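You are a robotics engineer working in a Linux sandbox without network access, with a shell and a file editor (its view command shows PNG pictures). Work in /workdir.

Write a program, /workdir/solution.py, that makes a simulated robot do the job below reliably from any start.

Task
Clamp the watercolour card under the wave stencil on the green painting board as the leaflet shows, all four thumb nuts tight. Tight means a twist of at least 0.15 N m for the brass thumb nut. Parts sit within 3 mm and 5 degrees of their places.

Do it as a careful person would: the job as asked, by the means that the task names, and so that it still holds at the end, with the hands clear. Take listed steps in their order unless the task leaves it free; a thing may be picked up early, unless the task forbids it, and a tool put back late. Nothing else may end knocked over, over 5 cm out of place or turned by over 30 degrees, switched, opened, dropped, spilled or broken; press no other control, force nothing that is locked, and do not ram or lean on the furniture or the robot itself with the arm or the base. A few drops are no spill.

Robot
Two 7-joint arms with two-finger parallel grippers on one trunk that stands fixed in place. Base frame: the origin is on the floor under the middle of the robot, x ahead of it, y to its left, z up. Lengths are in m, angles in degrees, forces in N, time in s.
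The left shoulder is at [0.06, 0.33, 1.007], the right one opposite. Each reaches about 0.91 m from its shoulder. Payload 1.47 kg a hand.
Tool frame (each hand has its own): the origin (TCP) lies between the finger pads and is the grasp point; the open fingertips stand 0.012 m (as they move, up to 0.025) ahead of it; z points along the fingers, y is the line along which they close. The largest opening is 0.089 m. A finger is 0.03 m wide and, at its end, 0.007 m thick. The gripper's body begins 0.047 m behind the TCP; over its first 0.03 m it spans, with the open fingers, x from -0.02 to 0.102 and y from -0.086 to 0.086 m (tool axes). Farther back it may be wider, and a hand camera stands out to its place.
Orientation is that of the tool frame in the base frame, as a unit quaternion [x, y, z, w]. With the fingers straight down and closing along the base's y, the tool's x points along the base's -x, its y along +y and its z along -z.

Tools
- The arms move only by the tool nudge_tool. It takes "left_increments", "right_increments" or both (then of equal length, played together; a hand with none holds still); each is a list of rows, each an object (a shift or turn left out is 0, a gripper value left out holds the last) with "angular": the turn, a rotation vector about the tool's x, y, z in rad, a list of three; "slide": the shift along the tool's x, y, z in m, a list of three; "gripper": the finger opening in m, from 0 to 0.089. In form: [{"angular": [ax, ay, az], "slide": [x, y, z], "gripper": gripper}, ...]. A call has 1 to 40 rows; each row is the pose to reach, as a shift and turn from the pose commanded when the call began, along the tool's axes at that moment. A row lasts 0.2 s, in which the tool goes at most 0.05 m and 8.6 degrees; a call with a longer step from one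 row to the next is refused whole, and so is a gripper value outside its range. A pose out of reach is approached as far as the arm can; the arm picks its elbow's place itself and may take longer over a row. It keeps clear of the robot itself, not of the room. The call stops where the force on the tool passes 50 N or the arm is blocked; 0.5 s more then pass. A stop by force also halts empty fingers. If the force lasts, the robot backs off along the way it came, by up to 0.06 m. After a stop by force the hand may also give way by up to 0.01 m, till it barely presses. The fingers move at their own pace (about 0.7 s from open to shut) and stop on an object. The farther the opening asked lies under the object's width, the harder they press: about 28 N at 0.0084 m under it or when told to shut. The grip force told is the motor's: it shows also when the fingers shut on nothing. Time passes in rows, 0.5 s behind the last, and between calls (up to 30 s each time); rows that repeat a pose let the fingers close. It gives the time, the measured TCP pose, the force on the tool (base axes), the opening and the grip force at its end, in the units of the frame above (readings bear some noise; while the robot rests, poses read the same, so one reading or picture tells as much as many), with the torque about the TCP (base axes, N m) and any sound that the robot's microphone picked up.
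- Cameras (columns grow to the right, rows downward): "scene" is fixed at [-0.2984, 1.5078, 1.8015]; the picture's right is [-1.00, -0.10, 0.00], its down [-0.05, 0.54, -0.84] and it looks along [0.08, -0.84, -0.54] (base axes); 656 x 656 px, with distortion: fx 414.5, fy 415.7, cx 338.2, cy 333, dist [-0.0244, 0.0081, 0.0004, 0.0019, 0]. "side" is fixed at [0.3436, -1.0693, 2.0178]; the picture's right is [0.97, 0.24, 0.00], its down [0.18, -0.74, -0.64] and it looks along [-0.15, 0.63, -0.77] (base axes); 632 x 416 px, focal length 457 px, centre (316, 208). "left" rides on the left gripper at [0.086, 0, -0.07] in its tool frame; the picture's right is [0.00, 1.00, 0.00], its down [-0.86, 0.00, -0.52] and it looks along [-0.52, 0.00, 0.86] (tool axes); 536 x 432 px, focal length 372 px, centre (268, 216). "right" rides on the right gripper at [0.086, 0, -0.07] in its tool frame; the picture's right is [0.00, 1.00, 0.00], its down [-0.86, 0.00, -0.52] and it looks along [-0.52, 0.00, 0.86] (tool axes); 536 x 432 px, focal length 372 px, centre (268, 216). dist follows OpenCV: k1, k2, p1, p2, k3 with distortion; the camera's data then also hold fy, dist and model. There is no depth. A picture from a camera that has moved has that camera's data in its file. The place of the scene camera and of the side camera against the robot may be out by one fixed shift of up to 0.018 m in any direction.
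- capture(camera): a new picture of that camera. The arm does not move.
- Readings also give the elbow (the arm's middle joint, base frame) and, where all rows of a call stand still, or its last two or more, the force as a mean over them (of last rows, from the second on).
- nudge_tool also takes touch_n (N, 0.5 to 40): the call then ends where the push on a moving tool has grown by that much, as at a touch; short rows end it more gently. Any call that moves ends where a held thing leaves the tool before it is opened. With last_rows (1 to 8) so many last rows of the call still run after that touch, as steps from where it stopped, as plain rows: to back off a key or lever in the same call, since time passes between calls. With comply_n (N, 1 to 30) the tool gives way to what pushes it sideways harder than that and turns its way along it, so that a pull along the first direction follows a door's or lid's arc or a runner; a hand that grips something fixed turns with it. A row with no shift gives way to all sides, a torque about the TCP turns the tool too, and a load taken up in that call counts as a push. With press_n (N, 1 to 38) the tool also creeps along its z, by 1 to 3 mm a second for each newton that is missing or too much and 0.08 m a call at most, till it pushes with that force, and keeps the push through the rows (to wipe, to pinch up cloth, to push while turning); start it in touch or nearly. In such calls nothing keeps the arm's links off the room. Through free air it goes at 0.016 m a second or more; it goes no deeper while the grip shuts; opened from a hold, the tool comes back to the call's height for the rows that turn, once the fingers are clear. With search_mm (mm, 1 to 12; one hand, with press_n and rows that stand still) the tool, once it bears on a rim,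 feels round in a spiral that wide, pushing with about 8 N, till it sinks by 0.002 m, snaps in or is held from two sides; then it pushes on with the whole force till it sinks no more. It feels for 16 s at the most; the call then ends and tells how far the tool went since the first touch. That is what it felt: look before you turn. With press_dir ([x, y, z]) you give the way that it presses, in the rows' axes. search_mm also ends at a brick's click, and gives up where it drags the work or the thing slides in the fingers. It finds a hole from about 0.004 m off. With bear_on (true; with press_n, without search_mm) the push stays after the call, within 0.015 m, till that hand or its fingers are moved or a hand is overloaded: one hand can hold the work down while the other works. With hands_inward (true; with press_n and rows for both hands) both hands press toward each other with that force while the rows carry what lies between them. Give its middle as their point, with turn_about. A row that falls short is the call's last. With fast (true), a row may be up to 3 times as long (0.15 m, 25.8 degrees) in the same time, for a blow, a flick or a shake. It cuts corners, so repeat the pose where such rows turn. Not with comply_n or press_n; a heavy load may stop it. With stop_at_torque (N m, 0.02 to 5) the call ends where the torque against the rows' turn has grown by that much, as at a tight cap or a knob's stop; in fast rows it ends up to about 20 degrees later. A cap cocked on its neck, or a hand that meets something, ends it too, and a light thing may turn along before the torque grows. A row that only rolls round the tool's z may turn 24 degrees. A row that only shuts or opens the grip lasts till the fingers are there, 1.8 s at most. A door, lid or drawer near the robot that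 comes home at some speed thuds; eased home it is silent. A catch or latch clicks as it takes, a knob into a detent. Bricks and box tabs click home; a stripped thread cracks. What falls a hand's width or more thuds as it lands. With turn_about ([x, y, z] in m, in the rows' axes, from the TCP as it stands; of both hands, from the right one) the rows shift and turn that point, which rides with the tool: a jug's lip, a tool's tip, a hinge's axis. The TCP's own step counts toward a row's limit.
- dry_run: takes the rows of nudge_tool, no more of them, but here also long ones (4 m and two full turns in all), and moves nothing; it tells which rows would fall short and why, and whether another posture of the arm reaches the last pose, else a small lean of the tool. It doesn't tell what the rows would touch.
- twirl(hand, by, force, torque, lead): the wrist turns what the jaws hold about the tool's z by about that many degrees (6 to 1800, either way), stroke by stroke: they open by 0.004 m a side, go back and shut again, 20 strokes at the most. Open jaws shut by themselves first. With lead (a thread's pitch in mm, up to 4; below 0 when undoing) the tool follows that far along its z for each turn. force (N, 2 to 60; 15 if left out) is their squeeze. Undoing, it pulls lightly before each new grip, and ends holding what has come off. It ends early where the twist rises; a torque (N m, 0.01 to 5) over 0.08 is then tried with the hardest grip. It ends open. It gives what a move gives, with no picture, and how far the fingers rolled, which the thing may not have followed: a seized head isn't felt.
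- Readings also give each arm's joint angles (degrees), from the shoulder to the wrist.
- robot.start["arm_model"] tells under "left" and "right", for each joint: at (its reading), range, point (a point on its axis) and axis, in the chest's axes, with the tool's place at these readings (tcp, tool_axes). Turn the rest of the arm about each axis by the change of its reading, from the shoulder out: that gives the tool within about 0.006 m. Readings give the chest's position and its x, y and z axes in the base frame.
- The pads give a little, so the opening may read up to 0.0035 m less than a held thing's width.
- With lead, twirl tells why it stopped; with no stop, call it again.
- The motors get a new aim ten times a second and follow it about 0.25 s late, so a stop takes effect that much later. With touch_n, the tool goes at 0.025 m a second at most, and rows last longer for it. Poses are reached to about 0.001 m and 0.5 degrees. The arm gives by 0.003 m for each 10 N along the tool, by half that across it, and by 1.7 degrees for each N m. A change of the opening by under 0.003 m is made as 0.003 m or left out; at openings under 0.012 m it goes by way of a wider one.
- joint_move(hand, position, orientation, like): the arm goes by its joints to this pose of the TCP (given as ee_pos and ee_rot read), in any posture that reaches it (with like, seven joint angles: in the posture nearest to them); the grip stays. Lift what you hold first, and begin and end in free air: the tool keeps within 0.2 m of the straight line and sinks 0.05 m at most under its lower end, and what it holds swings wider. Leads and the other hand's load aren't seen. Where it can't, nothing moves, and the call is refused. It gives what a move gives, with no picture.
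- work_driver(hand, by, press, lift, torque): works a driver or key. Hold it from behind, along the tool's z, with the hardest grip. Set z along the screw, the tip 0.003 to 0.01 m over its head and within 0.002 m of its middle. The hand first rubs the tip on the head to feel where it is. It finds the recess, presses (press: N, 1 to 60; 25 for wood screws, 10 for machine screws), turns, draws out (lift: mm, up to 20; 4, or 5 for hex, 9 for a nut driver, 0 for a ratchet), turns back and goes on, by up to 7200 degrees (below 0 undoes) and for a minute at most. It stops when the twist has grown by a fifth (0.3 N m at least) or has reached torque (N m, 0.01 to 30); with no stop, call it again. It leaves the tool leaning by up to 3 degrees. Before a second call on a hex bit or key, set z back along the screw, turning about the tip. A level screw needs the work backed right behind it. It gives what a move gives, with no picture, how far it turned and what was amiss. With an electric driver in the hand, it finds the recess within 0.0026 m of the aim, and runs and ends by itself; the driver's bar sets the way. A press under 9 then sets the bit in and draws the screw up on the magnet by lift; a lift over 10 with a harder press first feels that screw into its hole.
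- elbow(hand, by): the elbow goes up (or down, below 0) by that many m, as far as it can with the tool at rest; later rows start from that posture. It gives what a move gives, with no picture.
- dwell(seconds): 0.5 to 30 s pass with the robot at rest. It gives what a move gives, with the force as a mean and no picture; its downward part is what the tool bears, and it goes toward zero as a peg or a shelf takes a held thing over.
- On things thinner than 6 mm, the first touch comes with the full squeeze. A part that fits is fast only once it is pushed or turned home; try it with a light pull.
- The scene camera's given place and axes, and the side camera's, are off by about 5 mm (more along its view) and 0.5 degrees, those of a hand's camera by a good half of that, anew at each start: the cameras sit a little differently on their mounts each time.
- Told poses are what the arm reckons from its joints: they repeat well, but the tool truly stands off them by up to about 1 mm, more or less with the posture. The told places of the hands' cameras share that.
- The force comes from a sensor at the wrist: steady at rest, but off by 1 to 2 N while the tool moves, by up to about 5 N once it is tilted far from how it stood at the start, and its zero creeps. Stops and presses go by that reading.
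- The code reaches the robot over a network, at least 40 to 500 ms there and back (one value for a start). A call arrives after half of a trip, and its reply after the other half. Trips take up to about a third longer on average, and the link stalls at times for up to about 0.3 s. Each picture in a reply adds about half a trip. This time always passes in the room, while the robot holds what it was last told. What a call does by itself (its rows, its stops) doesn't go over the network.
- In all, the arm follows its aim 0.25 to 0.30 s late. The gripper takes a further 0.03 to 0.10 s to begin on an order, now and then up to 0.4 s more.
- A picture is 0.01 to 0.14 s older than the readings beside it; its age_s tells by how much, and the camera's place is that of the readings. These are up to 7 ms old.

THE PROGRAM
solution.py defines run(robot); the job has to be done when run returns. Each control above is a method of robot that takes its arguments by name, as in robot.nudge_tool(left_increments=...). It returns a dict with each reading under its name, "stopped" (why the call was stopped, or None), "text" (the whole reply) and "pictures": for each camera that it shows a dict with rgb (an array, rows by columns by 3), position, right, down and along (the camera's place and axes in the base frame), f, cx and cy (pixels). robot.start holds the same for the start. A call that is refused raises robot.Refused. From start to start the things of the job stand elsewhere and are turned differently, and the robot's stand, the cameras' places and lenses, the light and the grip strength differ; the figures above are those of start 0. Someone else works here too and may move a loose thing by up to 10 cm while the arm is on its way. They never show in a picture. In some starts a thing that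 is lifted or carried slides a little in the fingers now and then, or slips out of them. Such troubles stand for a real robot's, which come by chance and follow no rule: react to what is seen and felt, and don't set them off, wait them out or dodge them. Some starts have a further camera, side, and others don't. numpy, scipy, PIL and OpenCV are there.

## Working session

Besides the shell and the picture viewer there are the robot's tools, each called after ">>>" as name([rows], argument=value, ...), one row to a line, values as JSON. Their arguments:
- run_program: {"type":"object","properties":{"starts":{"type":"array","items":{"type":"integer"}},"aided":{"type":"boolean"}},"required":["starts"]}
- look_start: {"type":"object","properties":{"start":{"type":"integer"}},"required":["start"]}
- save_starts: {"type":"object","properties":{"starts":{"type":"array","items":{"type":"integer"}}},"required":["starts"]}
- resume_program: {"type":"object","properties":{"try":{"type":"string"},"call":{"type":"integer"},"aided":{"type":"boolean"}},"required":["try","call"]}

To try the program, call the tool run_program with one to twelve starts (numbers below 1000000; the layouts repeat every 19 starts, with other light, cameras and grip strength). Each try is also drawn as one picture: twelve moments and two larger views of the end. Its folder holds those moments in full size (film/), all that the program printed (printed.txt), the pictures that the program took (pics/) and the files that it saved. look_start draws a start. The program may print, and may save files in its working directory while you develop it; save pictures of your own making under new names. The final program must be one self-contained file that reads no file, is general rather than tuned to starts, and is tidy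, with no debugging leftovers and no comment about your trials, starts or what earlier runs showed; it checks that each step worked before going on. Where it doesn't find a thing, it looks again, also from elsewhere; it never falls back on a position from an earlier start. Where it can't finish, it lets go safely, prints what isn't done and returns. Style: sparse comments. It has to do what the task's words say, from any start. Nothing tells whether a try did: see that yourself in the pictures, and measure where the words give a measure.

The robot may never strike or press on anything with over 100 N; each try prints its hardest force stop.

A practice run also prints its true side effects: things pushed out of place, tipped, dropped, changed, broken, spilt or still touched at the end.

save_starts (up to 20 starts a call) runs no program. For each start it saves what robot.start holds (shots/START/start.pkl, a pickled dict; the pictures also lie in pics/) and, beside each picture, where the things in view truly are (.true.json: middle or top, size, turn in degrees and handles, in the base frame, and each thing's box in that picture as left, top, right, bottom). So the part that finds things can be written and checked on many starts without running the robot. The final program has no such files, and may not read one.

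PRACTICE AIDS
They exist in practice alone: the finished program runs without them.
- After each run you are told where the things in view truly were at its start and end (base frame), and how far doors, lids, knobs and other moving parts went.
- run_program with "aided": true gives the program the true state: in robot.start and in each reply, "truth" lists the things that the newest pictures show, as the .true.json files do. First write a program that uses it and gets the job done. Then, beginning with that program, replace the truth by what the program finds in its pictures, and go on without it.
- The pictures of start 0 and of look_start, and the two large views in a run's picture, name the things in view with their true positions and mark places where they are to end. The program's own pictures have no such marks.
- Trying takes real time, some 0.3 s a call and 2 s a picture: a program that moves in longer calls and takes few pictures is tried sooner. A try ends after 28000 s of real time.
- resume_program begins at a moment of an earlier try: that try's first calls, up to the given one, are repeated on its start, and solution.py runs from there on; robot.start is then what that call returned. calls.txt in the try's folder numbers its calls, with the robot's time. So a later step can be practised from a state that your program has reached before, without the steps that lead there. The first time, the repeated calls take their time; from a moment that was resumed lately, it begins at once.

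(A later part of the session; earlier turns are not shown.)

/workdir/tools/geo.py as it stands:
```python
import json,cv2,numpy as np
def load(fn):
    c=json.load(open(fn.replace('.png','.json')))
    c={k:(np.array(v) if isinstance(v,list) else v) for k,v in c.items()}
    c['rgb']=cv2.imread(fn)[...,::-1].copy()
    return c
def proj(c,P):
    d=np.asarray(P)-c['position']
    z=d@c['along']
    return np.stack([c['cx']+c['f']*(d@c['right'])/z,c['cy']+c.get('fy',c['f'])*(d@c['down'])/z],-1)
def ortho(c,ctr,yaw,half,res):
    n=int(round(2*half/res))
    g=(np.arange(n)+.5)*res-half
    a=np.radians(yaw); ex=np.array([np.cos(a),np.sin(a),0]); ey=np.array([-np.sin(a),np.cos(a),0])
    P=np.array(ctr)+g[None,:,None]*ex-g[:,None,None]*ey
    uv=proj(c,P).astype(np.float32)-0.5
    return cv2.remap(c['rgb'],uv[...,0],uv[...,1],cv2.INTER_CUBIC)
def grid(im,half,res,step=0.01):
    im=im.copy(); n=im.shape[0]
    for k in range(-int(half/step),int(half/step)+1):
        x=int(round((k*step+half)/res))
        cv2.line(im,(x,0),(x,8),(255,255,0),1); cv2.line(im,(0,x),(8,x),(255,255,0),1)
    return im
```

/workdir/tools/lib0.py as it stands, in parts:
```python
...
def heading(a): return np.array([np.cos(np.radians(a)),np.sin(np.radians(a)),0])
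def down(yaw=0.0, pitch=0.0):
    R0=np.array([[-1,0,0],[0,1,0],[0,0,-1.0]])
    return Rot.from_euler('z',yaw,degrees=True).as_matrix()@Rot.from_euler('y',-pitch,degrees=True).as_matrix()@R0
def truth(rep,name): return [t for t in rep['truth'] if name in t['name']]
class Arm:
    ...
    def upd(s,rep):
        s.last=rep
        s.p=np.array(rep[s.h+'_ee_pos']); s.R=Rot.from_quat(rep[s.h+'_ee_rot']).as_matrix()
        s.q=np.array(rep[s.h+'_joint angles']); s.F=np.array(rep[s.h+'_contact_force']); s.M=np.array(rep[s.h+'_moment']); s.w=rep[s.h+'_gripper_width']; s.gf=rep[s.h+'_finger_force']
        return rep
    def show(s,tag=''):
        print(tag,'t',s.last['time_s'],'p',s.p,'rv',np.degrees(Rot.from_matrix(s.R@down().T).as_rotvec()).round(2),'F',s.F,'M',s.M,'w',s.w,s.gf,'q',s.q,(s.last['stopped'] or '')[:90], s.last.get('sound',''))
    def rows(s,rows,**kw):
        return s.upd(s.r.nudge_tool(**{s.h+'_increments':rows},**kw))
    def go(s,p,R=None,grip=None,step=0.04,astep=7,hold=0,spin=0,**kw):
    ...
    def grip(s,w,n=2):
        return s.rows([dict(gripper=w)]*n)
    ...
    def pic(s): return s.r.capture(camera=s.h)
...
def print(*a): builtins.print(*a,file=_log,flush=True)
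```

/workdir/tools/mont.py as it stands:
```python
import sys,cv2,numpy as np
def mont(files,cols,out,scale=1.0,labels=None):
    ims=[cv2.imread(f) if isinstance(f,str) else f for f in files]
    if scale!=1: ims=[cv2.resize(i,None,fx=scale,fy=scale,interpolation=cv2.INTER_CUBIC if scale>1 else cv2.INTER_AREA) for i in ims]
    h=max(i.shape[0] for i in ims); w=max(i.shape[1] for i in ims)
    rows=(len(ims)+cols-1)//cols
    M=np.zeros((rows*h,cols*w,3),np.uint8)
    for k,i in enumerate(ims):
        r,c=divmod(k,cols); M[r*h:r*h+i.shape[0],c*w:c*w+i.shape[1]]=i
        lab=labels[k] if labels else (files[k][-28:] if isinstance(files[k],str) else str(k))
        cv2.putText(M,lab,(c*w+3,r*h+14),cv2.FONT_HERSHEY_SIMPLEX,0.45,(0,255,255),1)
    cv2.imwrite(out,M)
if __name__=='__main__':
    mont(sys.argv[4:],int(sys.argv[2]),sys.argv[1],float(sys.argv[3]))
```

View /workdir/view/a.png

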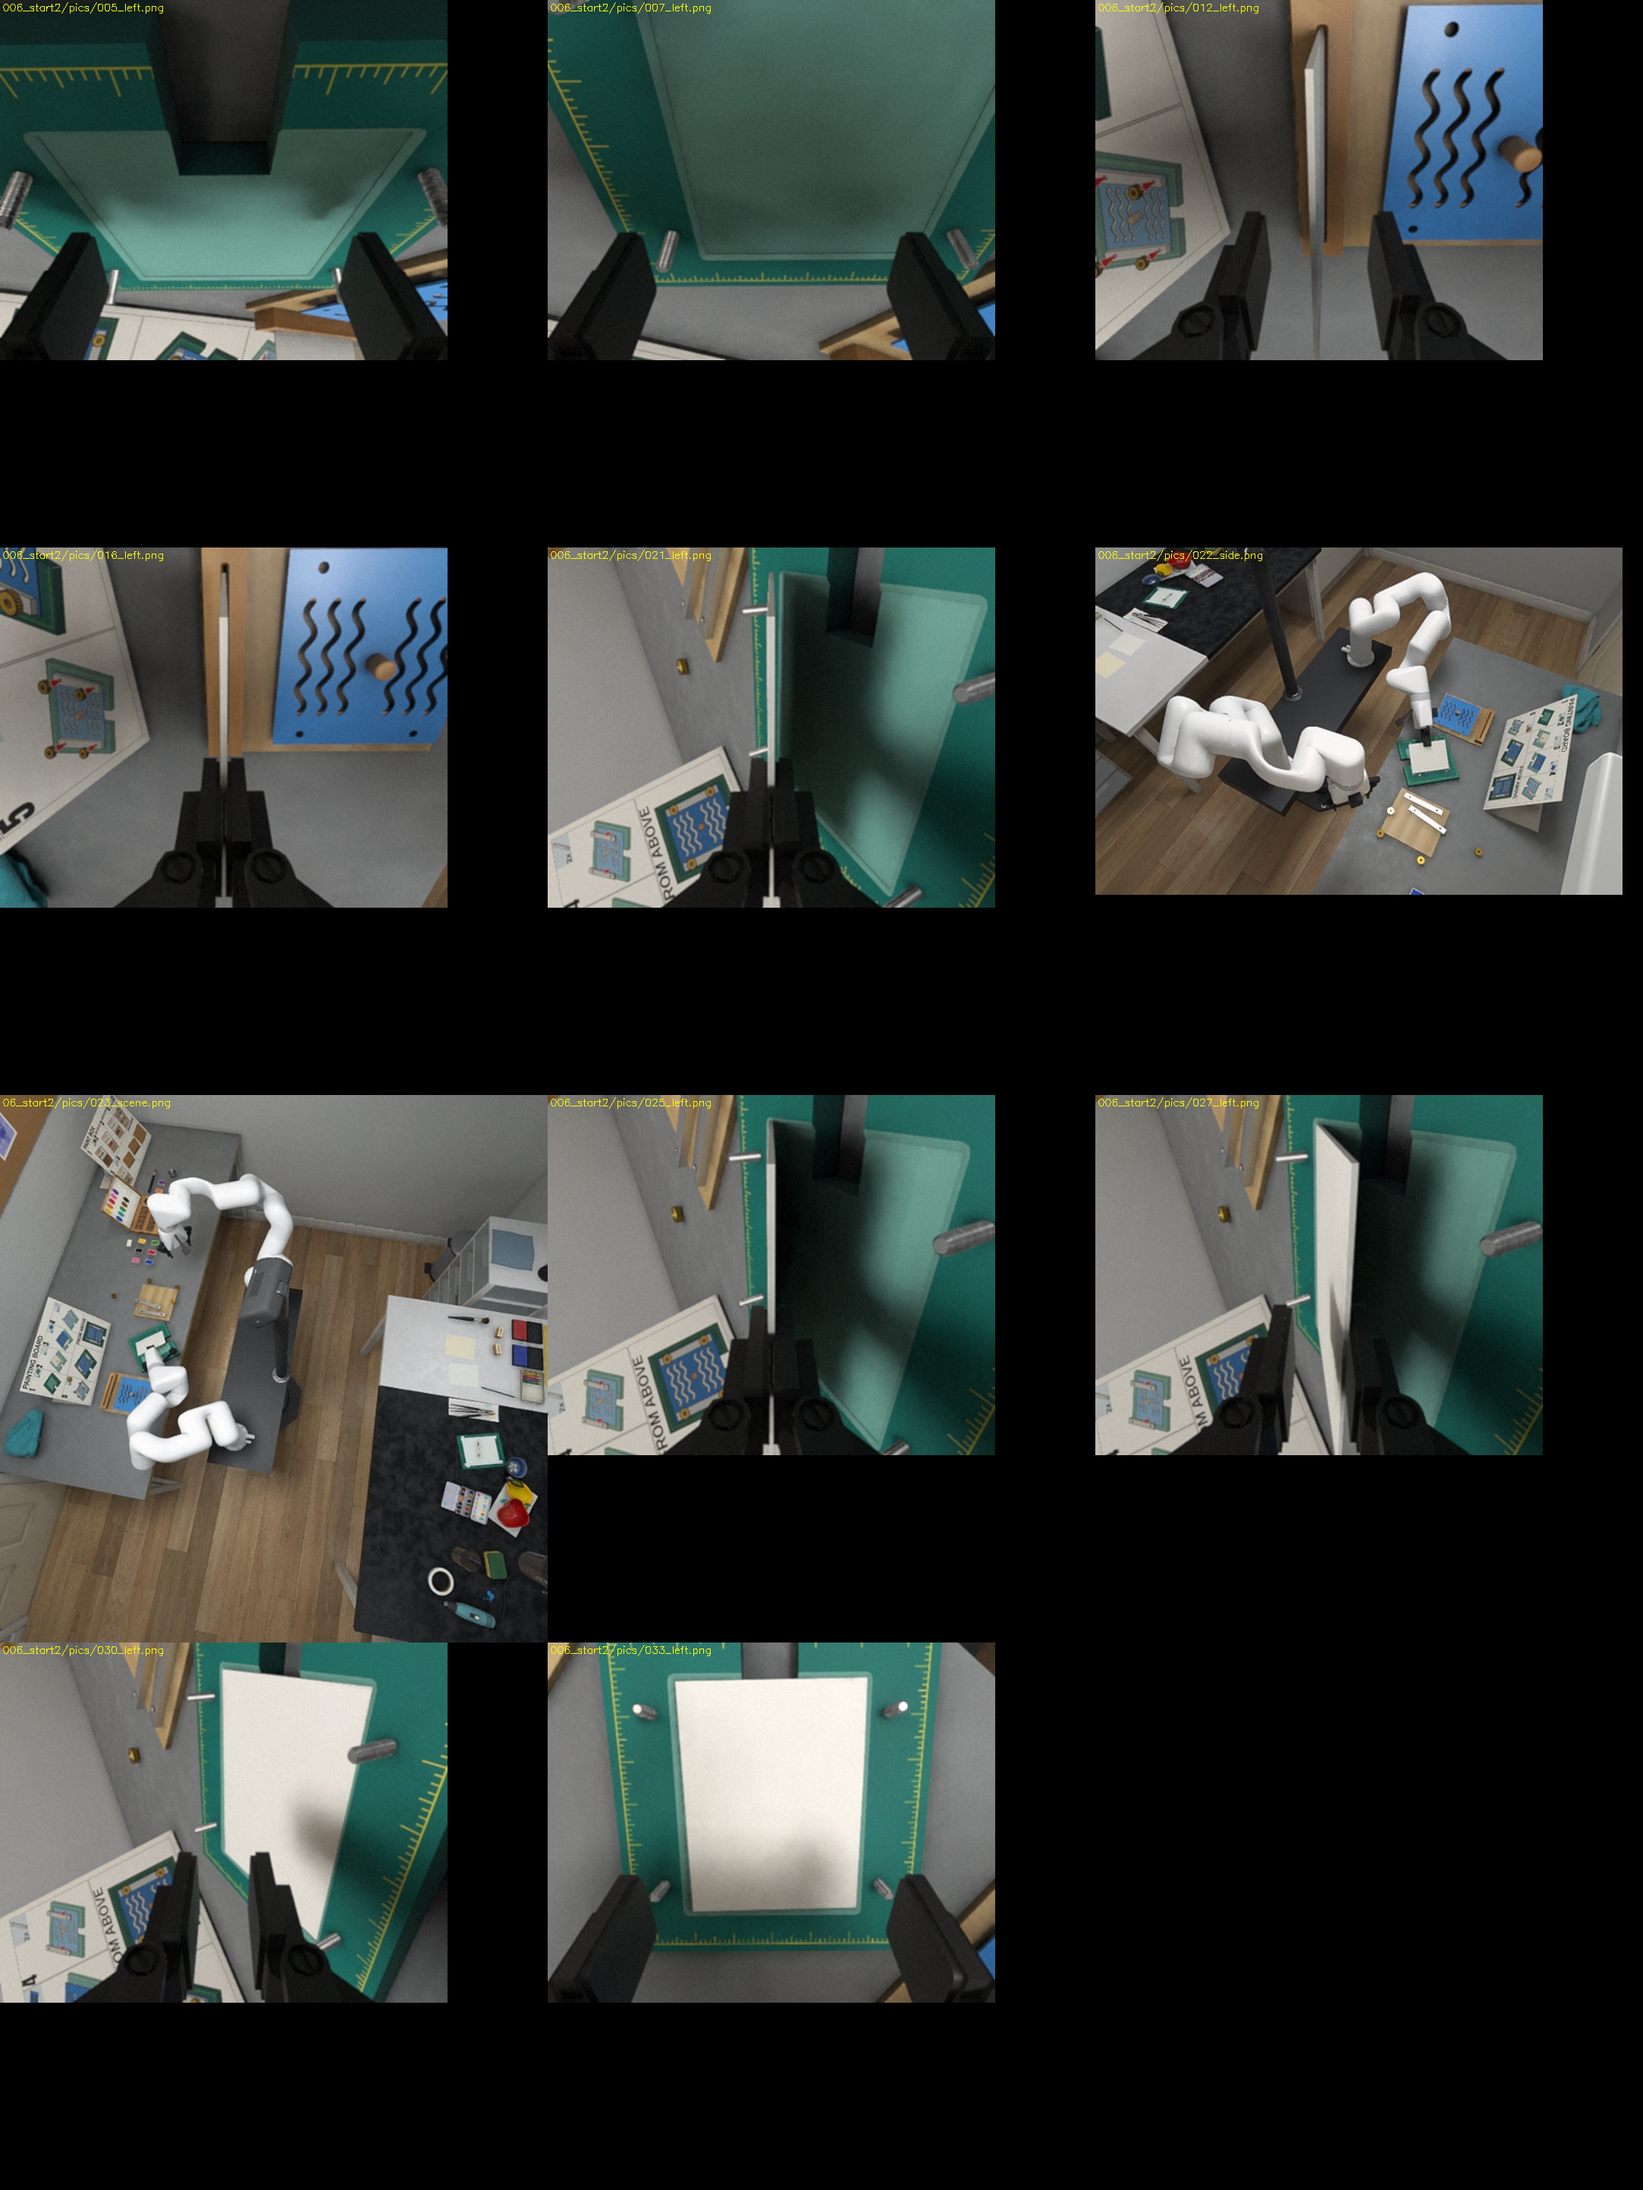

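```bash
cd /workdir; cat tools/lib0.py > solution.py; cat >> solution.py <<'E'
def run(robot):
    L=Arm(robot,'left'); A=Arm(robot,'right')
    b=truth(robot.start,'green')[0]
    c=np.array(b['centre'])*[1,1,0]
    L.go([0.35,0.45,1.05],down(40))
    for arm,yaws,park in ((A,(-20,-60,-110,-160,-210,-250),[0.35,-0.45,1.05]),(L,(10,50,100,150,200,250),None)):
        for k,yaw in enumerate(yaws):
            for h,off in ((0.87,0.0),(0.82,0.02)):
                arm.go(c+Z*h+heading(yaw)*off,down(yaw),hold=2); arm.show(); arm.pic()
        for u,v in ((.068,.052),(-.068,.052),(-.068,-.052),(.068,-.052)):
            q=c+u*heading(b['yaw'])+v*heading(b['yaw']+90)
            yaw=yaws[3]
            arm.go(q+Z*0.82,down(yaw),hold=2); arm.show(); arm.pic()
        if park: arm.go(arm.p+Z*0.1); arm.go(park,down(-90))
E
```

```text
(no output)
```

>>> run_program(starts=[13,16], aided=true)

```text
start 13: the program ran to its end; ended at 85 s after 67 calls; force stops 0; side effects: none; picture: runs/007_start13/film.png
truly, at the start (base frame, m): green painting board middle [0.531, -0.005, 0.759], turned -76.0 degrees; stiff watercolour card middle [0.694, 0.225, 0.806], turned -180.0 degrees; wave stencil middle [0.572, 0.225, 0.767], turned -90.0 degrees; clamp bar middle [0.592, -0.177, 0.753], turned -61.0 degrees; clamp bar middle [0.481, -0.252, 0.751], turned 84.0 degrees; brass thumb nut middle [0.641, -0.333, 0.755], turned 69.0 degrees; brass thumb nut middle [0.558, -0.375, 0.747], turned 169.0 degrees; brass thumb nut middle [0.633, -0.384, 0.747], turned -121.0 degrees; brass thumb nut middle [0.714, -0.301, 0.747], turned 102.0 degrees; clamp board middle [0.6, -0.265, 0.744], turned -90.0 degrees; stencil rest middle [0.6, 0.225, 0.754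], turned -90.0 degrees
truly, at the end (base frame, m): green painting board middle [0.531, -0.005, 0.759], turned -76.0 degrees; stiff watercolour card middle [0.694, 0.225, 0.806], turned -180.0 degrees; wave stencil middle [0.572, 0.225, 0.767], turned -90.0 degrees; clamp bar middle [0.592, -0.177, 0.753], turned -61.0 degrees; clamp bar middle [0.481, -0.252, 0.751], turned 84.0 degrees; brass thumb nut middle [0.641, -0.333, 0.755], turned 69.0 degrees; brass thumb nut middle [0.558, -0.375, 0.747], turned 169.0 degrees; brass thumb nut middle [0.633, -0.384, 0.747], turned -121.0 degrees; brass thumb nut middle [0.714, -0.301, 0.747], turned 102.0 degrees; clamp board middle [0.6, -0.265, 0.744], turned -90.0 degrees; stencil rest middle [0.6, 0.225, 0.754], turned -90.0 degrees; painting board leaflet middle [0.905, 0.087, 0.873], turned -97.0 degrees

start 16: the program ran to its end; ended at 84 s after 67 calls; force stops 0; side effects: none; picture: runs/007_start16/film.png
truly, at the start (base frame, m): green painting board middle [0.539, 0.029, 0.759], turned 5.0 degrees; stiff watercolour card middle [0.706, 0.261, 0.806], turned -180.0 degrees; wave stencil middle [0.584, 0.261, 0.767], turned -90.0 degrees; clamp bar middle [0.55, -0.209, 0.753], turned 2.0 degrees; clamp bar middle [0.668, -0.212, 0.753], turned -97.0 degrees; brass thumb nut middle [0.483, -0.17, 0.747], turned 131.0 degrees; brass thumb nut middle [0.616, -0.28, 0.755], turned 58.0 degrees; brass thumb nut middle [0.487, -0.234, 0.747], turned -100.0 degrees; brass thumb nut middle [0.706, -0.095, 0.747], turned 17.0 degrees; clamp board middle [0.614, -0.223, 0.744], turned -88.0 degrees; large blue pan middle [0.697, -0.432, 0.748], turned -88.0 degrees; large red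 pan middle [0.697, -0.492, 0.748], turned -94.0 degrees; stencil rest middle [0.612, 0.261, 0.754], turned -90.0 degrees
truly, at the end (base frame, m): green painting board middle [0.539, 0.029, 0.759], turned 5.0 degrees; stiff watercolour card middle [0.706, 0.261, 0.806], turned -180.0 degrees; wave stencil middle [0.584, 0.261, 0.767], turned -90.0 degrees; clamp bar middle [0.55, -0.209, 0.753], turned 2.0 degrees; clamp bar middle [0.668, -0.212, 0.753], turned -97.0 degrees; brass thumb nut middle [0.483, -0.17, 0.747], turned 131.0 degrees; brass thumb nut middle [0.616, -0.28, 0.755], turned 58.0 degrees; brass thumb nut middle [0.487, -0.234, 0.747], turned -100.0 degrees; brass thumb nut middle [0.706, -0.095, 0.747], turned 17.0 degrees; clamp board middle [0.614, -0.223, 0.744], turned -88.0 degrees; stencil rest middle [0.612, 0.261, 0.754], turned -90.0 degrees; painting board leaflet middle [0.933, 0.037, 0.873], turned -70.0 degrees; large blue pan middle [0.697, -0.432, 0.748], turned -88.0 degrees
```

```bash
cd /workdir; d=runs/007_start13; cat $d/log.txt | cut -c1-200 | sed 's/F .*q/q/'; python3 tools/mont.py view/a.png 6 0.6 $(ls $d/pics/*.png | tail -n +5 | head -18)
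```

```text
 t 6.5 p [ 0.5306 -0.0049  0.8701] rv [  0.     0.23 -19.81] q [  75.9   35.6  -50.7   98.6   31.2   61.  -145.5]  
 t 8.2 p [ 0.5496 -0.0117  0.8201] rv [  0.23   0.12 -20.28] q [  70.2   41.2  -45.8   97.5   34.8   56.4 -148.3]  
 t 10.8 p [ 0.5307 -0.0052  0.8694] rv [ -0.12  -0.36 -60.1 ] q [  80.8   39.6  -57.6   98.3   36.7   63.  -108.3]  
 t 12.5 p [ 0.5414 -0.0221  0.82  ] rv [ -0.24   0.   -60.  ] q [  76.7   43.7  -54.1  100.1   41.    58.4 -112.9]  
 t 15.4 p [ 0.5306 -0.0054  0.8706] rv [  -0.      0.4  -109.95] q [ 84.8  45.3 -65.5  97.4  44.7  67.6 -63. ]  
 t 17.1 p [ 0.5251 -0.0242  0.8203] rv [   0.54   -0.13 -109.79] q [ 85.1  47.4 -63.2 103.9  48.8  60.6 -67.3]  
 t 20.0 p [ 0.5311 -0.0046  0.8696] rv [-1.6000e-01 -1.6000e-01 -1.6008e+02] q [ 87.6  51.8 -72.3  96.2  51.7  72.4 -16.2]  
 t 21.7 p [ 0.5121 -0.012   0.8194] rv [  -0.16   -0.16 -159.96] q [ 90.   52.7 -69.  103.6  54.7  65.5 -18.4]  
 t 24.6 p [ 0.5311 -0.0051  0.8702] rv [ -0.31   0.16 149.98] q [ 89.4  56.7 -77.3  96.   57.   76.   31.3]  
 t 26.4 p [0.5132 0.005  0.8202] rv [  0.47   0.   149.98] q [ 91.7  60.1 -74.4 100.1  61.7  71.8  30.6]  
 t 28.9 p [ 0.5308 -0.0045  0.8703] rv [ -0.27  -0.13 109.95] q [ 90.4  60.8 -81.2  95.8  61.4  79.2  69.7]  
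 t 30.6 p [0.5248 0.0139 0.8195] rv [  0.     0.   109.95] q [ 90.4  65.  -77.1  96.1  65.8  75.7  70.3]  
 t 34.5 p [ 0.5971 -0.0581  0.8202] rv [  -0.      0.49 -159.96] q [ 73.4  58.6 -66.9  90.1  56.8  70.4 -24.2]  
 t 36.7 p [0.565  0.0738 0.8194] rv [  -0.32   -0.   -159.85] q [ 75.9  63.1 -63.   75.1  55.7  74.3  -7.7]  
 t 38.6 p [0.4645 0.0477 0.82  ] rv [   0.32   -0.49 -159.96] q [ 98.9  54.3 -70.6 103.5  56.3  66.3 -11.2]  
 t 40.8 p [ 0.4967 -0.0833  0.8194] rv [-1.6000e-01 -0.0000e+00 -1.6008e+02] q [ 94.4  49.3 -74.7 116.2  55.7  62.2 -27.2]  
 t 49.8 p [ 0.5319 -0.0031  0.8694] rv [ 0.23  0.11 10.44] q [  35.5   26.2   -0.3   98.3    0.    55.8 -134.4]  
 t 51.5 p [ 0.5511 -0.0022  0.8203] rv [0.11 0.   9.64] q [ 3.400e+01  3.290e+01  1.000e-01  9.650e+01 -2.000e-01  5.070e+01
 -1.361e+02]  
 t 54.0 p [ 0.53   -0.0047  0.8703] rv [-0.35 -0.12 50.16] q [ 40.3  25.7  -5.7  99.2   3.1  54.8 -96.4]  
 t 55.7 p [0.5444 0.0108 0.8196] rv [ 0.12  0.12 49.54] q [  39.7   30.9   -7.3  100.2    5.1   49.3 -100.3]  
 t 58.6 p [ 0.5307 -0.0052  0.8699] rv [ -0.26  -0.39 100.39] q [ 48.5  26.7 -15.2  98.7   7.8  55.5 -49.2]  
 t 60.3 p [0.5271 0.0141 0.8201] rv [ 0.39  0.26 99.82] q [ 46.4  28.8 -14.  104.2   9.3  48.4 -52.3]  
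 t 63.2 p [ 0.5309 -0.0049  0.8701] rv [  0.     0.31 150.09] q [ 55.5  28.  -23.8  98.4  13.4  56.4  -3.2]  
 t 64.9 p [0.5142 0.0055 0.82  ] rv [  0.     0.31 150.09] q [ 57.3  29.2 -24.5 106.   16.   48.1  -5.1]  
 t 67.8 p [ 0.5304 -0.0055  0.8698] rv [   0.49    0.33 -160.19] q [ 63.6  30.1 -33.4  98.1  18.6  57.3  43.5]  
 t 69.5 p [ 0.5127 -0.0118  0.82  ] rv [  -0.49   -0.   -159.85] q [ 63.8  32.4 -30.8 103.   21.2  50.5  43.4]  
 t 72.4 p [ 0.53   -0.005   0.8704] rv [   0.13   -0.13 -110.2 ] q [ 70.6  32.8 -42.6  98.   25.3  59.   89.2]  
 t 74.1 p [ 0.5245 -0.0237  0.8201] rv [  -0.     -0.27 -109.7 ] q [ 70.7  38.7 -40.5  98.   30.   54.4  88.8]  
 t 78.5 p [ 0.598  -0.0584  0.8194] rv [  0.31  -0.47 149.87] q [ 48.3  49.3 -19.2  71.1  16.   62.5  -2.3]  
 t 80.5 p [0.5652 0.0731 0.8192] rv [  0.     0.31 149.73] q [ 45.7  30.2 -21.3 103.8  14.4  48.6 -12.8]  
 t 82.5 p [0.4635 0.0487 0.82  ] rv [  0.    -0.16 150.34] q [ 57.7  17.7 -23.4 122.4  10.2  41.8  -2.1]  
 t 84.6 p [ 0.4969 -0.0841  0.8205] rv [  0.16   0.31 149.84] q [ 57.6  35.8 -17.3  93.6  12.9  52.6   5.2]  
```

View /workdir/view/a.png

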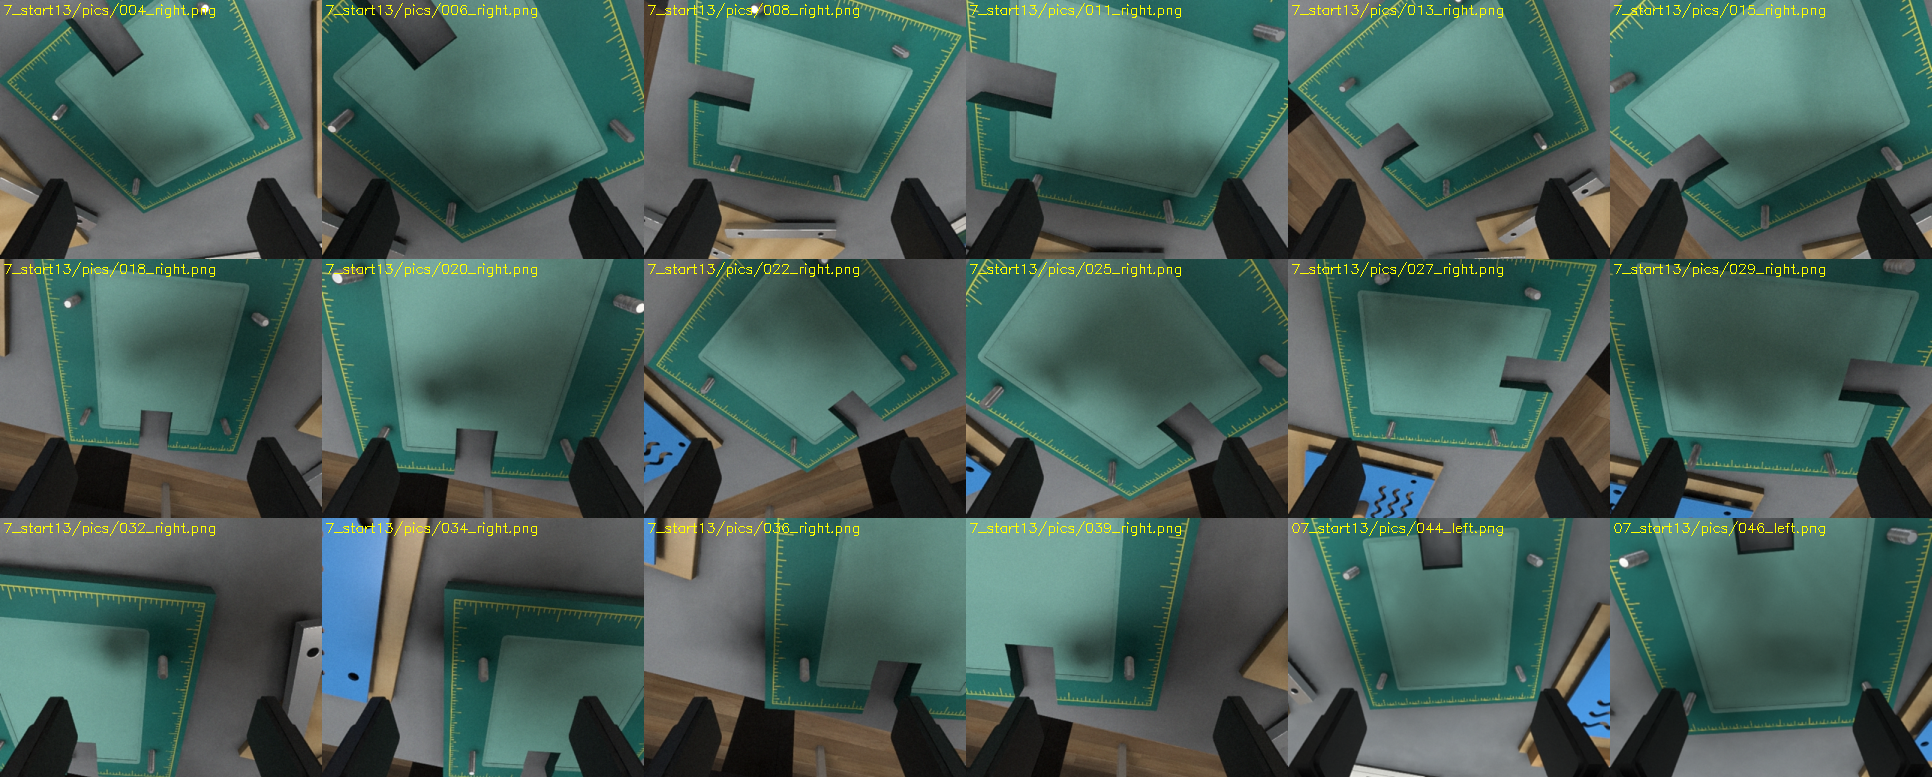

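```bash
cd /workdir; cat > tools/cal1.py <<'E'
import sys,glob; sys.path.insert(0,'tools')
from geo import *
from scipy.optimize import least_squares
from scipy.spatial.transform import Rotation as Rot
from scipy.ndimage import gaussian_filter1d
def campose(c,m):
    A=np.column_stack([c['right'],c['down'],c['along']]); u,_,vt=np.linalg.svd(A); A=u@vt
    return c['position']+A@m[3:6], A@Rot.from_rotvec(m[:3]).as_matrix()
def pr(c,m,P,df=0,k1=0):
    p,A=campose(c,m); d=(P-p)@A
    xy=d[...,:2]/d[...,2:]
    return xy*(1+k1*(xy**2).sum(-1,keepdims=True))*(c['f']+df)+[c['cx']-.5,c['cy']-.5]
def model(a,b):
    P=[];T=[]
    for s in(-1,1):
        for t in np.arange(-.088,.0881,.001):
            P.append((s*a,t*.093/.088,0));T.append((0,1,0))
            if s>0 or abs(t)>.02: P.append((t,s*b,0));T.append((1,0,0))
    return np.array(P),np.array(T,float)
def world(x,P):
    return P@Rot.from_euler('z',x[2]).as_matrix().T+[x[0],x[1],x[3]]
def meas(c,m,x,reach):
    P,T=model(x[4],x[5]); uv=pr(c,m,world(x,P),x[6],x[7]); t=pr(c,m,world(x,P+T*1e-3),x[6],x[7])-uv
    n=np.stack([-t[:,1],t[:,0]],1); n/=np.linalg.norm(n,axis=1,keepdims=True)
    s=np.arange(-reach-4,reach+4.01,.5)
    g=(uv[:,None]+s[None,:,None]*n[:,None]).astype(np.float32)
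    im=c['rgb'].astype(np.float32); ch=im[...,0]-0.5*im[...,2]
    pf=cv2.remap(ch,g[...,0],g[...,1],cv2.INTER_LINEAR,borderValue=np.nan)
    yel=cv2.remap(im[...,1]-im[...,2],g[...,0],g[...,1],cv2.INTER_LINEAR)
    r=-gaussian_filter1d(pf,2.4,axis=1,order=2)
    r=np.nan_to_num(r,nan=-1); r[:,:8]=-1; r[:,-8:]=-1
    r[yel<12]=-1
    k=r.argmax(1); i=np.arange(len(k)); k=np.clip(k,1,len(s)-2)
    a,b,cc=r[i,k-1],r[i,k],r[i,k+1]
    ok=(b>0.4)&(a>0)&(cc>0)
    off=s[k]+.25*(a-cc)/np.where(ok,a-2*b+cc,-1)
    return i[ok],(uv+n*off[:,None])[ok],n[ok]
def fit(cs,x0,m0,free,reaches=(12,6,3,2,2)):
    v=np.r_[x0,m0]; free=np.array(free)
    for reach in reaches:
        M=[meas(c,v[8:],v[:8],reach) for c in cs]
        def res(y,split=False):
            w=v.copy(); w[free]=y; P=world(w,model(w[4],w[5])[0])
            out=[((pr(c,w[8:],P[i],w[6],w[7])-q)*n).sum(1) for c,(i,q,n) in zip(cs,M)]
            return out if split else np.concatenate(out)
        sc=np.array([1e-3,1e-3,1e-2,1e-3,1e-3,1e-3,1,1e-2,1e-2,1e-2,1e-2,1e-3,1e-3,1e-3])[free]
        v[free]=least_squares(res,v[free],loss='cauchy',f_scale=max(.3,reach/6),x_scale=sc).x
    return v,res(v[free],True)
def sh(v): return 'xy %.5f %.5f yaw %.3f z %.5f ab %.5f %.5f df %.2f k1 %.4f'%(v[0],v[1],np.degrees(v[2]),*v[3:8])+' rot '+str(np.degrees(v[8:11]).round(2))+' sh '+str((v[11:]*1e3).round(2))
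if __name__=='__main__':
  for d,x in (('runs/007_start13',[.531,-.005,np.radians(-76)]),('runs/007_start16',[.539,.029,np.radians(5)])):
    for h in('right','left'):
        cs=[load(f) for f in sorted(glob.glob(d+f'/pics/*_{h}.png'))[1:]]
        x0=np.r_[x,.758,.090,.095,0,0]
        v,r=fit(cs,x0,np.zeros(6),[0,1,2,8,9,10,11,12,13]); print(h,sh(v),[round(float(np.median(abs(a))),2) for a in r])
        v2,r=fit(cs,v[:8],v[8:],[0,1,2,4,5,6,7,8,9,10,11,12,13],(2,2)); print('  free',sh(v2),[round(float(np.median(abs(a))),2) for a in r])
        print('   ',end='')
        for c in cs:
            w,r=fit([c],v2[:8],v2[8:],[0,1,2],(3,2)); print((np.r_[(w[:2]-v2[:2])*1e3,np.degrees(w[2]-v2[2])]).round(2),round(float(np.median(abs(r[0]))),2),end='; ')
        print()
E
time python3 tools/cal1.py
```

```text
right xy 0.53192 -0.00515 yaw -75.958 z 0.75800 ab 0.09000 0.09500 df 0.00 k1 0.0000 rot [-0.23 -0.54  0.58] sh [ 1.21 -4.95  2.07] [0.18, 0.87, 0.16, 0.23, 0.42, 0.33, 0.38, 0.26, 0.26, 0.35, 0.18, 0.45, 1.48, 1.35, 0.43, 0.25]
  free xy 0.53193 -0.00510 yaw -75.549 z 0.75800 ab 0.08883 0.09397 df -1.12 k1 -0.0006 rot [-0.15 -0.12  0.3 ] sh [-0.39 -4.77  4.93] [0.17, 0.42, 0.12, 0.25, 0.18, 0.41, 0.13, 0.24, 0.11, 0.22, 0.14, 0.21, 0.09, 0.13, 0.75, 0.08]
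   [-0.05 -0.11 -0.04] 0.1; [ 0.28 -0.   -0.06] 0.21; [-0.04  0.05 -0.02] 0.1; [ 0.22  0.08 -0.11] 0.15; [ 0.1  -0.08  0.01] 0.07; [-0.21  0.21  0.06] 0.14; [-0.01  0.05 -0.  ] 0.1; [0.18 0.13 0.01] 0.22; [-0.15 -0.06 -0.  ] 0.11; [ 0.04 -0.1   0.06] 0.1; [ 0.05 -0.02 -0.02] 0.14; [-0.12  0.1  -0.05] 0.14; [ 0.02 -0.02 -0.04] 0.05; [-0.07 -0.01 -0.01] 0.08; [-0.07  0.34 -0.02] 0.09; [-0.05  0.    0.01] 0.09; 
left xy 0.53204 -0.00376 yaw -75.631 z 0.75800 ab 0.09000 0.09500 df 0.00 k1 0.0000 rot [-0.09  0.31  0.04] sh [-1.41 -0.74 -3.7 ] [0.42, 0.48, 0.18, 0.32, 0.24, 0.66, 0.4, 0.59, 0.39, 0.2, 0.36, 0.2, 0.13, 0.32, 1.25, 0.98]
  free xy 0.53212 -0.00377 yaw -75.560 z 0.75800 ab 0.08887 0.09406 df -0.27 k1 -0.0024 rot [ 0.14  0.21 -0.1 ] sh [-0.92  0.08 -1.27] [0.58, 0.37, 0.15, 0.29, 0.19, 0.18, 0.37, 0.39, 0.1, 0.12, 0.26, 0.21, 0.11, 0.19, 0.44, 0.15]
   [-0.28  0.3   0.01] 0.11; [ 0.12  0.22 -0.06] 0.2; [-0.08  0.03 -0.09] 0.12; [ 0.2  -0.22 -0.12] 0.13; [0.06 0.1  0.02] 0.13; [ 0.1  -0.27 -0.01] 0.13; [ 0.12 -0.25  0.02] 0.08; [-0.13  0.14 -0.05] 0.22; [0.02 0.05 0.02] 0.1; [-0.04 -0.03  0.04] 0.09; [-0.4  -0.15  0.02] 0.16; [-0.39 -0.13  0.06] 0.21; [-0.05 -0.04  0.02] 0.07; [-0.04  0.14 -0.03] 0.07; [ 0.27 -0.15 -0.05] 0.06; [-0.02 -0.1  -0.01] 0.07; 
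right xy 0.53896 0.02901 yaw 4.793 z 0.75800 ab 0.09000 0.09500 df 0.00 k1 0.0000 rot [ 0.33 -0.04  0.07] sh [ 0.61  0.63 -5.09] [0.19, 0.59, 0.12, 0.5, 0.36, 0.6, 0.16, 0.51, 0.35, 0.39, 0.29, 0.1, 0.18, 0.61, 0.37, 0.09]
  free xy 0.53889 0.02901 yaw 4.514 z 0.75800 ab 0.08877 0.09400 df 1.32 k1 0.0022 rot [ 0.24 -0.26  0.27] sh [ 1.31  0.06 -3.74] [0.18, 0.19, 0.18, 0.23, 0.17, 0.15, 0.18, 0.11, 0.15, 0.21, 0.11, 0.36, 0.2, 0.26, 0.18, 0.11]
   [ 0.13 -0.04 -0.04] 0.21; [-0.06  0.03  0.01] 0.15; [0.12 0.03 0.01] 0.14; [ 0.05 -0.14 -0.05] 0.2; [-0.02  0.23 -0.02] 0.14; [-0.06  0.01  0.01] 0.11; [-0.09  0.07  0.03] 0.14; [ 0.08 -0.04  0.02] 0.08; [ 0.06 -0.07 -0.01] 0.13; [ 0.1  -0.15  0.01] 0.16; [ 0.01 -0.09 -0.01] 0.1; [ 0.06 -0.53  0.03] 0.16; [-0.08  0.07  0.05] 0.09; [-0.18  0.07 -0.  ] 0.09; [0.01 0.17 0.01] 0.08; [ 0.   -0.04  0.  ] 0.08; 
left xy 0.53797 0.02828 yaw 4.288 z 0.75800 ab 0.09000 0.09500 df 0.00 k1 0.0000 rot [ 0.06 -0.11  0.28] sh [ 0.05 -0.64 -7.88] [0.18, 0.28, 0.23, 0.27, 0.33, 0.17, 0.31, 0.27, 0.17, 0.59, 0.3, 0.49, 0.12, 1.29, 0.53, 1.37]
  free xy 0.53805 0.02824 yaw 4.603 z 0.75800 ab 0.08880 0.09396 df -0.32 k1 -0.0023 rot [0.14 0.04 0.03] sh [-0.38 -0.41 -5.29] [0.28, 0.52, 0.11, 0.2, 0.15, 0.22, 0.2, 0.13, 0.11, 0.18, 0.12, 0.18, 0.09, 0.09, 0.08, 0.07]
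   [-0.11  0.15  0.08] 0.2; [ 0.06 -0.3  -0.03] 0.11; [-0.    0.01  0.02] 0.11; [ 0.15 -0.05  0.04] 0.07; [-0.05 -0.15  0.  ] 0.14; [-0.09 -0.11 -0.01] 0.16; [ 0.04  0.02 -0.01] 0.18; [-0.02  0.03 -0.01] 0.11; [-0.02  0.08 -0.03] 0.1; [ 0.    0.07 -0.02] 0.11; [ 0.02 -0.13 -0.01] 0.07; [ 0.04 -0.    0.02] 0.15; [0.01 0.01 0.  ] 0.08; [-0.01 -0.03 -0.  ] 0.08; [ 0.04 -0.03  0.  ] 0.08; [-0.02 -0.04  0.03] 0.07; 
real	0m16.232s
user	0m22.755s
sys	0m0.208s
```

```bash
cd /workdir; cat >> tools/lib0.py <<'E'
np.set_printoptions(suppress=True,linewidth=200)
def settle(s,p,R,n=4,tol=0.00025,atol=0.15,log=False):
    for k in range(n):
        e=np.array(p)-s.p; a=np.degrees(Rot.from_matrix(R@s.R.T).as_rotvec())
        if log: print('   err',(e*1e3).round(2),a.round(2))
        if np.abs(e).max()<tol and np.abs(a).max()<atol: break
        s.go(p,R,hold=1)
Arm.settle=settle
E
cat tools/lib0.py > solution.py; cat >> solution.py <<'E'
def run(robot):
    L=Arm(robot,'left'); A=Arm(robot,'right')
    L.go([0.35,0.45,1.05],down(40))
    for p,yaw in (([0.53,0,0.85],-60),([0.62,0.05,0.83],-100),([0.5,-0.3,0.83],-150)):
        A.go(p,down(yaw)); A.settle(p,down(yaw),n=7,tol=0,log=True); print()
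    p0=A.p.copy()
    for d in (0.1,0.1,0.1,0.1,0.1,0.1,0.3,0.3,-0.3,-0.3,-0.3,1,-1,2,-2):
        A.rows([dict(slide=[d*1e-3,0,0])]*2); print(d,(A.R.T@(A.p-p0)*1e3).round(2),A.q)
    for k in range(3):
        A.rows([dict(slide=[0,0,0.002*(i+1)]) for i in range(10)]); print('dn',(A.R.T@(A.p-p0)*1e3).round(2),np.degrees(Rot.from_matrix(A.R@down(-150).T).as_rotvec()).round(2))
        A.rows([dict(slide=[0,0,-0.002*(i+1)]) for i in range(10)]); print('up',(A.R.T@(A.p-p0)*1e3).round(2),np.degrees(Rot.from_matrix(A.R@down(-150).T).as_rotvec()).round(2))
    for k in range(3):
        A.upd(robot.dwell(seconds=1)); print('dwell',(A.R.T@(A.p-p0)*1e3).round(2))
E
```

```text
(no output)
```

>>> run_program(starts=[13])

```text
start 13: the program ran to its end; ended at 71 s after 49 calls; force stops 0; side effects: none; picture: runs/008_start13/film.png
truly, at the start (base frame, m): green painting board middle [0.531, -0.005, 0.759], turned -76.0 degrees; stiff watercolour card middle [0.694, 0.225, 0.806], turned -180.0 degrees; wave stencil middle [0.572, 0.225, 0.767], turned -90.0 degrees; clamp bar middle [0.592, -0.177, 0.753], turned -61.0 degrees; clamp bar middle [0.481, -0.252, 0.751], turned 84.0 degrees; brass thumb nut middle [0.641, -0.333, 0.755], turned 69.0 degrees; brass thumb nut middle [0.558, -0.375, 0.747], turned 169.0 degrees; brass thumb nut middle [0.633, -0.384, 0.747], turned -121.0 degrees; brass thumb nut middle [0.714, -0.301, 0.747], turned 102.0 degrees; clamp board middle [0.6, -0.265, 0.744], turned -90.0 degrees; stencil rest middle [0.6, 0.225, 0.754], turned -90.0 degrees
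truly, at the end (base frame, m): green painting board middle [0.531, -0.005, 0.759], turned -76.0 degrees; stiff watercolour card middle [0.694, 0.225, 0.806], turned -180.0 degrees; wave stencil middle [0.572, 0.225, 0.767], turned -90.0 degrees; clamp bar middle [0.592, -0.177, 0.753], turned -61.0 degrees; clamp bar middle [0.481, -0.252, 0.751], turned 84.0 degrees; brass thumb nut middle [0.641, -0.333, 0.755], turned 69.0 degrees; brass thumb nut middle [0.558, -0.375, 0.747], turned 169.0 degrees; brass thumb nut middle [0.633, -0.384, 0.747], turned -121.0 degrees; brass thumb nut middle [0.714, -0.301, 0.747], turned 102.0 degrees; clamp board middle [0.6, -0.265, 0.744], turned -90.0 degrees; large blue pan middle [0.697, -0.482, 0.748], turned -88.0 degrees; large red pan middle [0.697, -0.542, 0.748], turned -94.0 degrees; large pink pan middle [0.77, -0.482, 0.748], turned -84.0 degrees; large green pan middle [0.697, -0.602, 0.748], turned -84.0 degrees; large black pan middle [0.77, -0.542, 0.748], turned -87.0 degrees; large yellow pan middle [0.77, -0.602, 0.748], turned -97.0 degrees
```

```bash
cd /workdir; d=$(ls -d runs/* | tail -1); cat $d/log.txt
```

```text
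   err [0.6 0.3 0.6] [ 0.1  -0.06 -0.1 ]
   err [ 0.2 -0.7 -0.2] [-0.06 -0.1  -0.1 ]
   err [-0.6  0.6 -0.3] [-0.16 -0.04  0.41]
   err [ 0.  -0.9 -0.3] [ 0.    0.   -0.16]
   err [ 0.2  0.3 -0.4] [ 0.    0.   -0.16]
   err [0.2 0.4 1. ] [ 0.    0.   -0.16]
   err [-0.1 -0.6 -0.2] [0.   0.   0.41]

   err [-1.1  1.1  0.2] [ 0.16 -0.01 -0.18]
   err [ 0.7 -1.3  0.3] [0.   0.   0.14]
   err [-0.4  0.1 -1.1] [0.   0.   0.14]
   err [-0.2  0.   0.3] [ 0.16 -0.01  0.14]
   err [ 0.7 -0.1  0. ] [-0.47  0.2  -0.34]
   err [-0.4  0.5  0.2] [0.09 0.07 0.23]
   err [ 0.7  0.  -0.1] [ 0.    0.   -0.34]

   err [ 0.5 -0.9 -1. ] [ 0.    0.   -0.13]
   err [-0.7  0.5  0. ] [ 0.14 -0.08 -0.13]
   err [0.8 0.5 0.1] [ 0.14 -0.08 -0.13]
   err [-0.7 -0.4  0.1] [ 0.14 -0.08  0.45]
   err [ 0.2 -0.1 -0.1] [-0.36  0.02 -0.13]
   err [-0.5  0.4  0. ] [ 0.14 -0.08 -0.13]
   err [ 0.7 -0.2  0. ] [ 0.14 -0.08 -0.13]

0.1 [-0.19  0.12 -0.  ] [ 79.3  31.4 -78.1 130.9  42.   50.4 -56.2]
0.1 [-0.14  0.04 -0.  ] [ 79.3  31.4 -78.1 130.9  42.   50.4 -56.2]
0.1 [-0.14  0.04 -0.  ] [ 79.3  31.4 -78.1 130.9  42.   50.4 -56.2]
0.1 [-0.19  0.12 -0.  ] [ 79.3  31.4 -78.1 130.9  42.   50.4 -56.2]
0.1 [-0.14  0.04 -0.  ] [ 79.3  31.4 -78.1 130.9  42.   50.4 -56.2]
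0.1 [ 0.79 -0.59  0.11] [ 79.4  31.4 -78.  130.8  42.   50.4 -56.1]
0.3 [ 0.66 -0.55  0.11] [ 79.4  31.4 -78.  130.8  42.   50.4 -56.1]
0.3 [1.55 0.31 0.1 ] [ 79.1  31.5 -77.8 130.6  42.   50.4 -56.1]
-0.3 [1.46 0.26 0.1 ] [ 79.1  31.5 -77.8 130.6  42.   50.4 -56.1]
-0.3 [ 0.62 -0.68  0.21] [ 79.4  31.4 -78.  130.8  42.   50.3 -56.1]
-0.3 [-0.06  0.31 -0.  ] [ 79.3  31.3 -78.1 130.9  41.9  50.3 -56.2]
1 [ 1.53 -0.05  0.11] [ 79.   31.5 -77.8 130.6  42.   50.4 -56.1]
-1 [ 0.35 -0.61  0.  ] [ 79.4  31.3 -78.  130.8  41.9  50.3 -56.1]
2 [ 2.44 -0.45  0.21] [ 79.   31.5 -77.6 130.5  42.   50.4 -56. ]
-2 [ 0.28 -0.3   0.3 ] [ 79.4  31.3 -78.  130.9  41.9  50.2 -56.1]
dn [ 0.38  0.13 20.1 ] [ 0.36 -0.02 -0.45]
up [ 0.06 -0.31 -0.4 ] [ 0.36 -0.02 -0.45]
dn [ 0.2   0.03 20.2 ] [ 0.36 -0.02 -0.45]
up [ 0.11 -0.39  0.6 ] [ 0.36 -0.02 -0.45]
dn [ 0.43  0.04 19.7 ] [ 0.36 -0.02 -0.45]
up [ 0.09  0.05 -0.1 ] [ 0.36 -0.02 -0.45]
dwell [ 0.04  0.14 -0.  ]
dwell [ 0.04  0.14 -0.  ]
dwell [ 0.04  0.14 -0.  ]
```

```bash
cd /workdir; (cat tools/lib0.py; echo "import cv2"; sed -n '3,/^def sh/p' tools/cal1.py) > tools/lib1.py; cat >> tools/lib1.py <<'E'
def calib(arm,b,yaws):
    c=np.array(b['centre'])*[1,1,0]; cs=[]
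    for yaw in yaws:
        arm.go(c+Z*0.87,down(yaw),grip=0.089,hold=1); cs.append(arm.pic()['pictures'][arm.h])
    v,r=fit(cs,np.r_[c[:2],np.radians(b['yaw']),.758,.0888,.094,0,0],np.zeros(6),[0,1,2,8,9,10,11,12,13]); print(arm.h,sh(v))
    arm.v=v
    return np.r_[v[:2],0],np.degrees(v[2])
def lay_card(L,c,yaw,cd):
    ex=heading(yaw); ey=heading(yaw+90)
    top=np.array(cd['centre']); top[2]=0.86
    L.go(L.p*[1,1,0]+Z*0.96)
    L.go(top+Z*0.1,down(90),grip=0.04)
    L.go(top+Z*0.008,hold=2,step=0.02)
    L.grip(0.0,5); L.go(L.p+Z*0.06,step=0.01)
    reach=0.108+0.008; th=33
    zt=ex*np.cos(np.radians(th))-Z*np.sin(np.radians(th)); xt=-ey
    R=np.column_stack([xt,np.cross(zt,xt),zt])
    foot=c+ex*0.055+Z*0.757
    L.go(c+Z*0.97,down(yaw+90))
    L.go(foot-zt*reach+Z*0.06,R)
    L.go(foot-zt*reach+Z*0.01,R,hold=2)
    L.go(foot-zt*reach+Z*0.001,R,hold=2,step=0.002); L.show('down'); print(truth(L.pic(),'card'))
    for w in (0.02,0.035,0.05,0.06):
        L.grip(w,2); L.show('open'); print(truth(L.pic(),'card'))
    L.go(L.p-zt*0.03,step=0.003); L.show('out')
    L.go(L.p+Z*0.1); print(truth(L.pic(),'card'))
E
cat tools/lib1.py > solution.py; cat >> solution.py <<'E'
def run(robot):
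    L=Arm(robot,'left'); A=Arm(robot,'right')
    A.go([0.42,-0.4,1.05],down(-40))
    b=truth(robot.start,'green')[0]; cd=truth(robot.start,'card')[0]; st=truth(robot.start,'wave')[0]
    c,yaw=calib(L,b,(10,90,170,90))
    lay_card(L,c,yaw,cd)
    ex=heading(yaw); ey=heading(yaw+90)
    k=np.array(st['centre'])*[1,1,0]
    L.go(k+Z*0.87,down(st['yaw']+90),grip=0.04); L.pic()
    p=k+Z*(0.758+0.003+0.0256)
    L.go(p,hold=2,step=0.01); L.settle(p,down(st['yaw']+90),n=2); L.show('pre'); L.pic()
    L.grip(0.0,5); L.show('gripped')
    L.go(L.p+Z*0.05,step=0.01); L.show('lifted'); print(truth(L.pic(),'wave'))
    R=down(yaw+90)
    L.go(c+Z*L.p[2],R,step=0.02)
    p=c+Z*(p[2]+0.024+0.003)
    L.go(p,R,step=0.01); L.settle(p,R,n=3,tol=0.0005,atol=0.3); L.show('hover'); print(truth(L.pic(),'wave'))
    L.go(L.p-Z*0.027,step=0.001,touch_n=4); L.show('touch'); print(truth(L.pic(),'wave'))
    L.rows([{}]*10,press_n=6,search_mm=3); L.show('search'); print(L.last['text'].split('\n')[-3:],L.last['stopped'],[k for k in L.last if k not in robot.start]); print(truth(L.pic(),'wave'))
    L.grip(0.04,3); L.go(L.p+Z*0.08); print(truth(L.pic(),'wave'))
E
```

```text
(no output)
```

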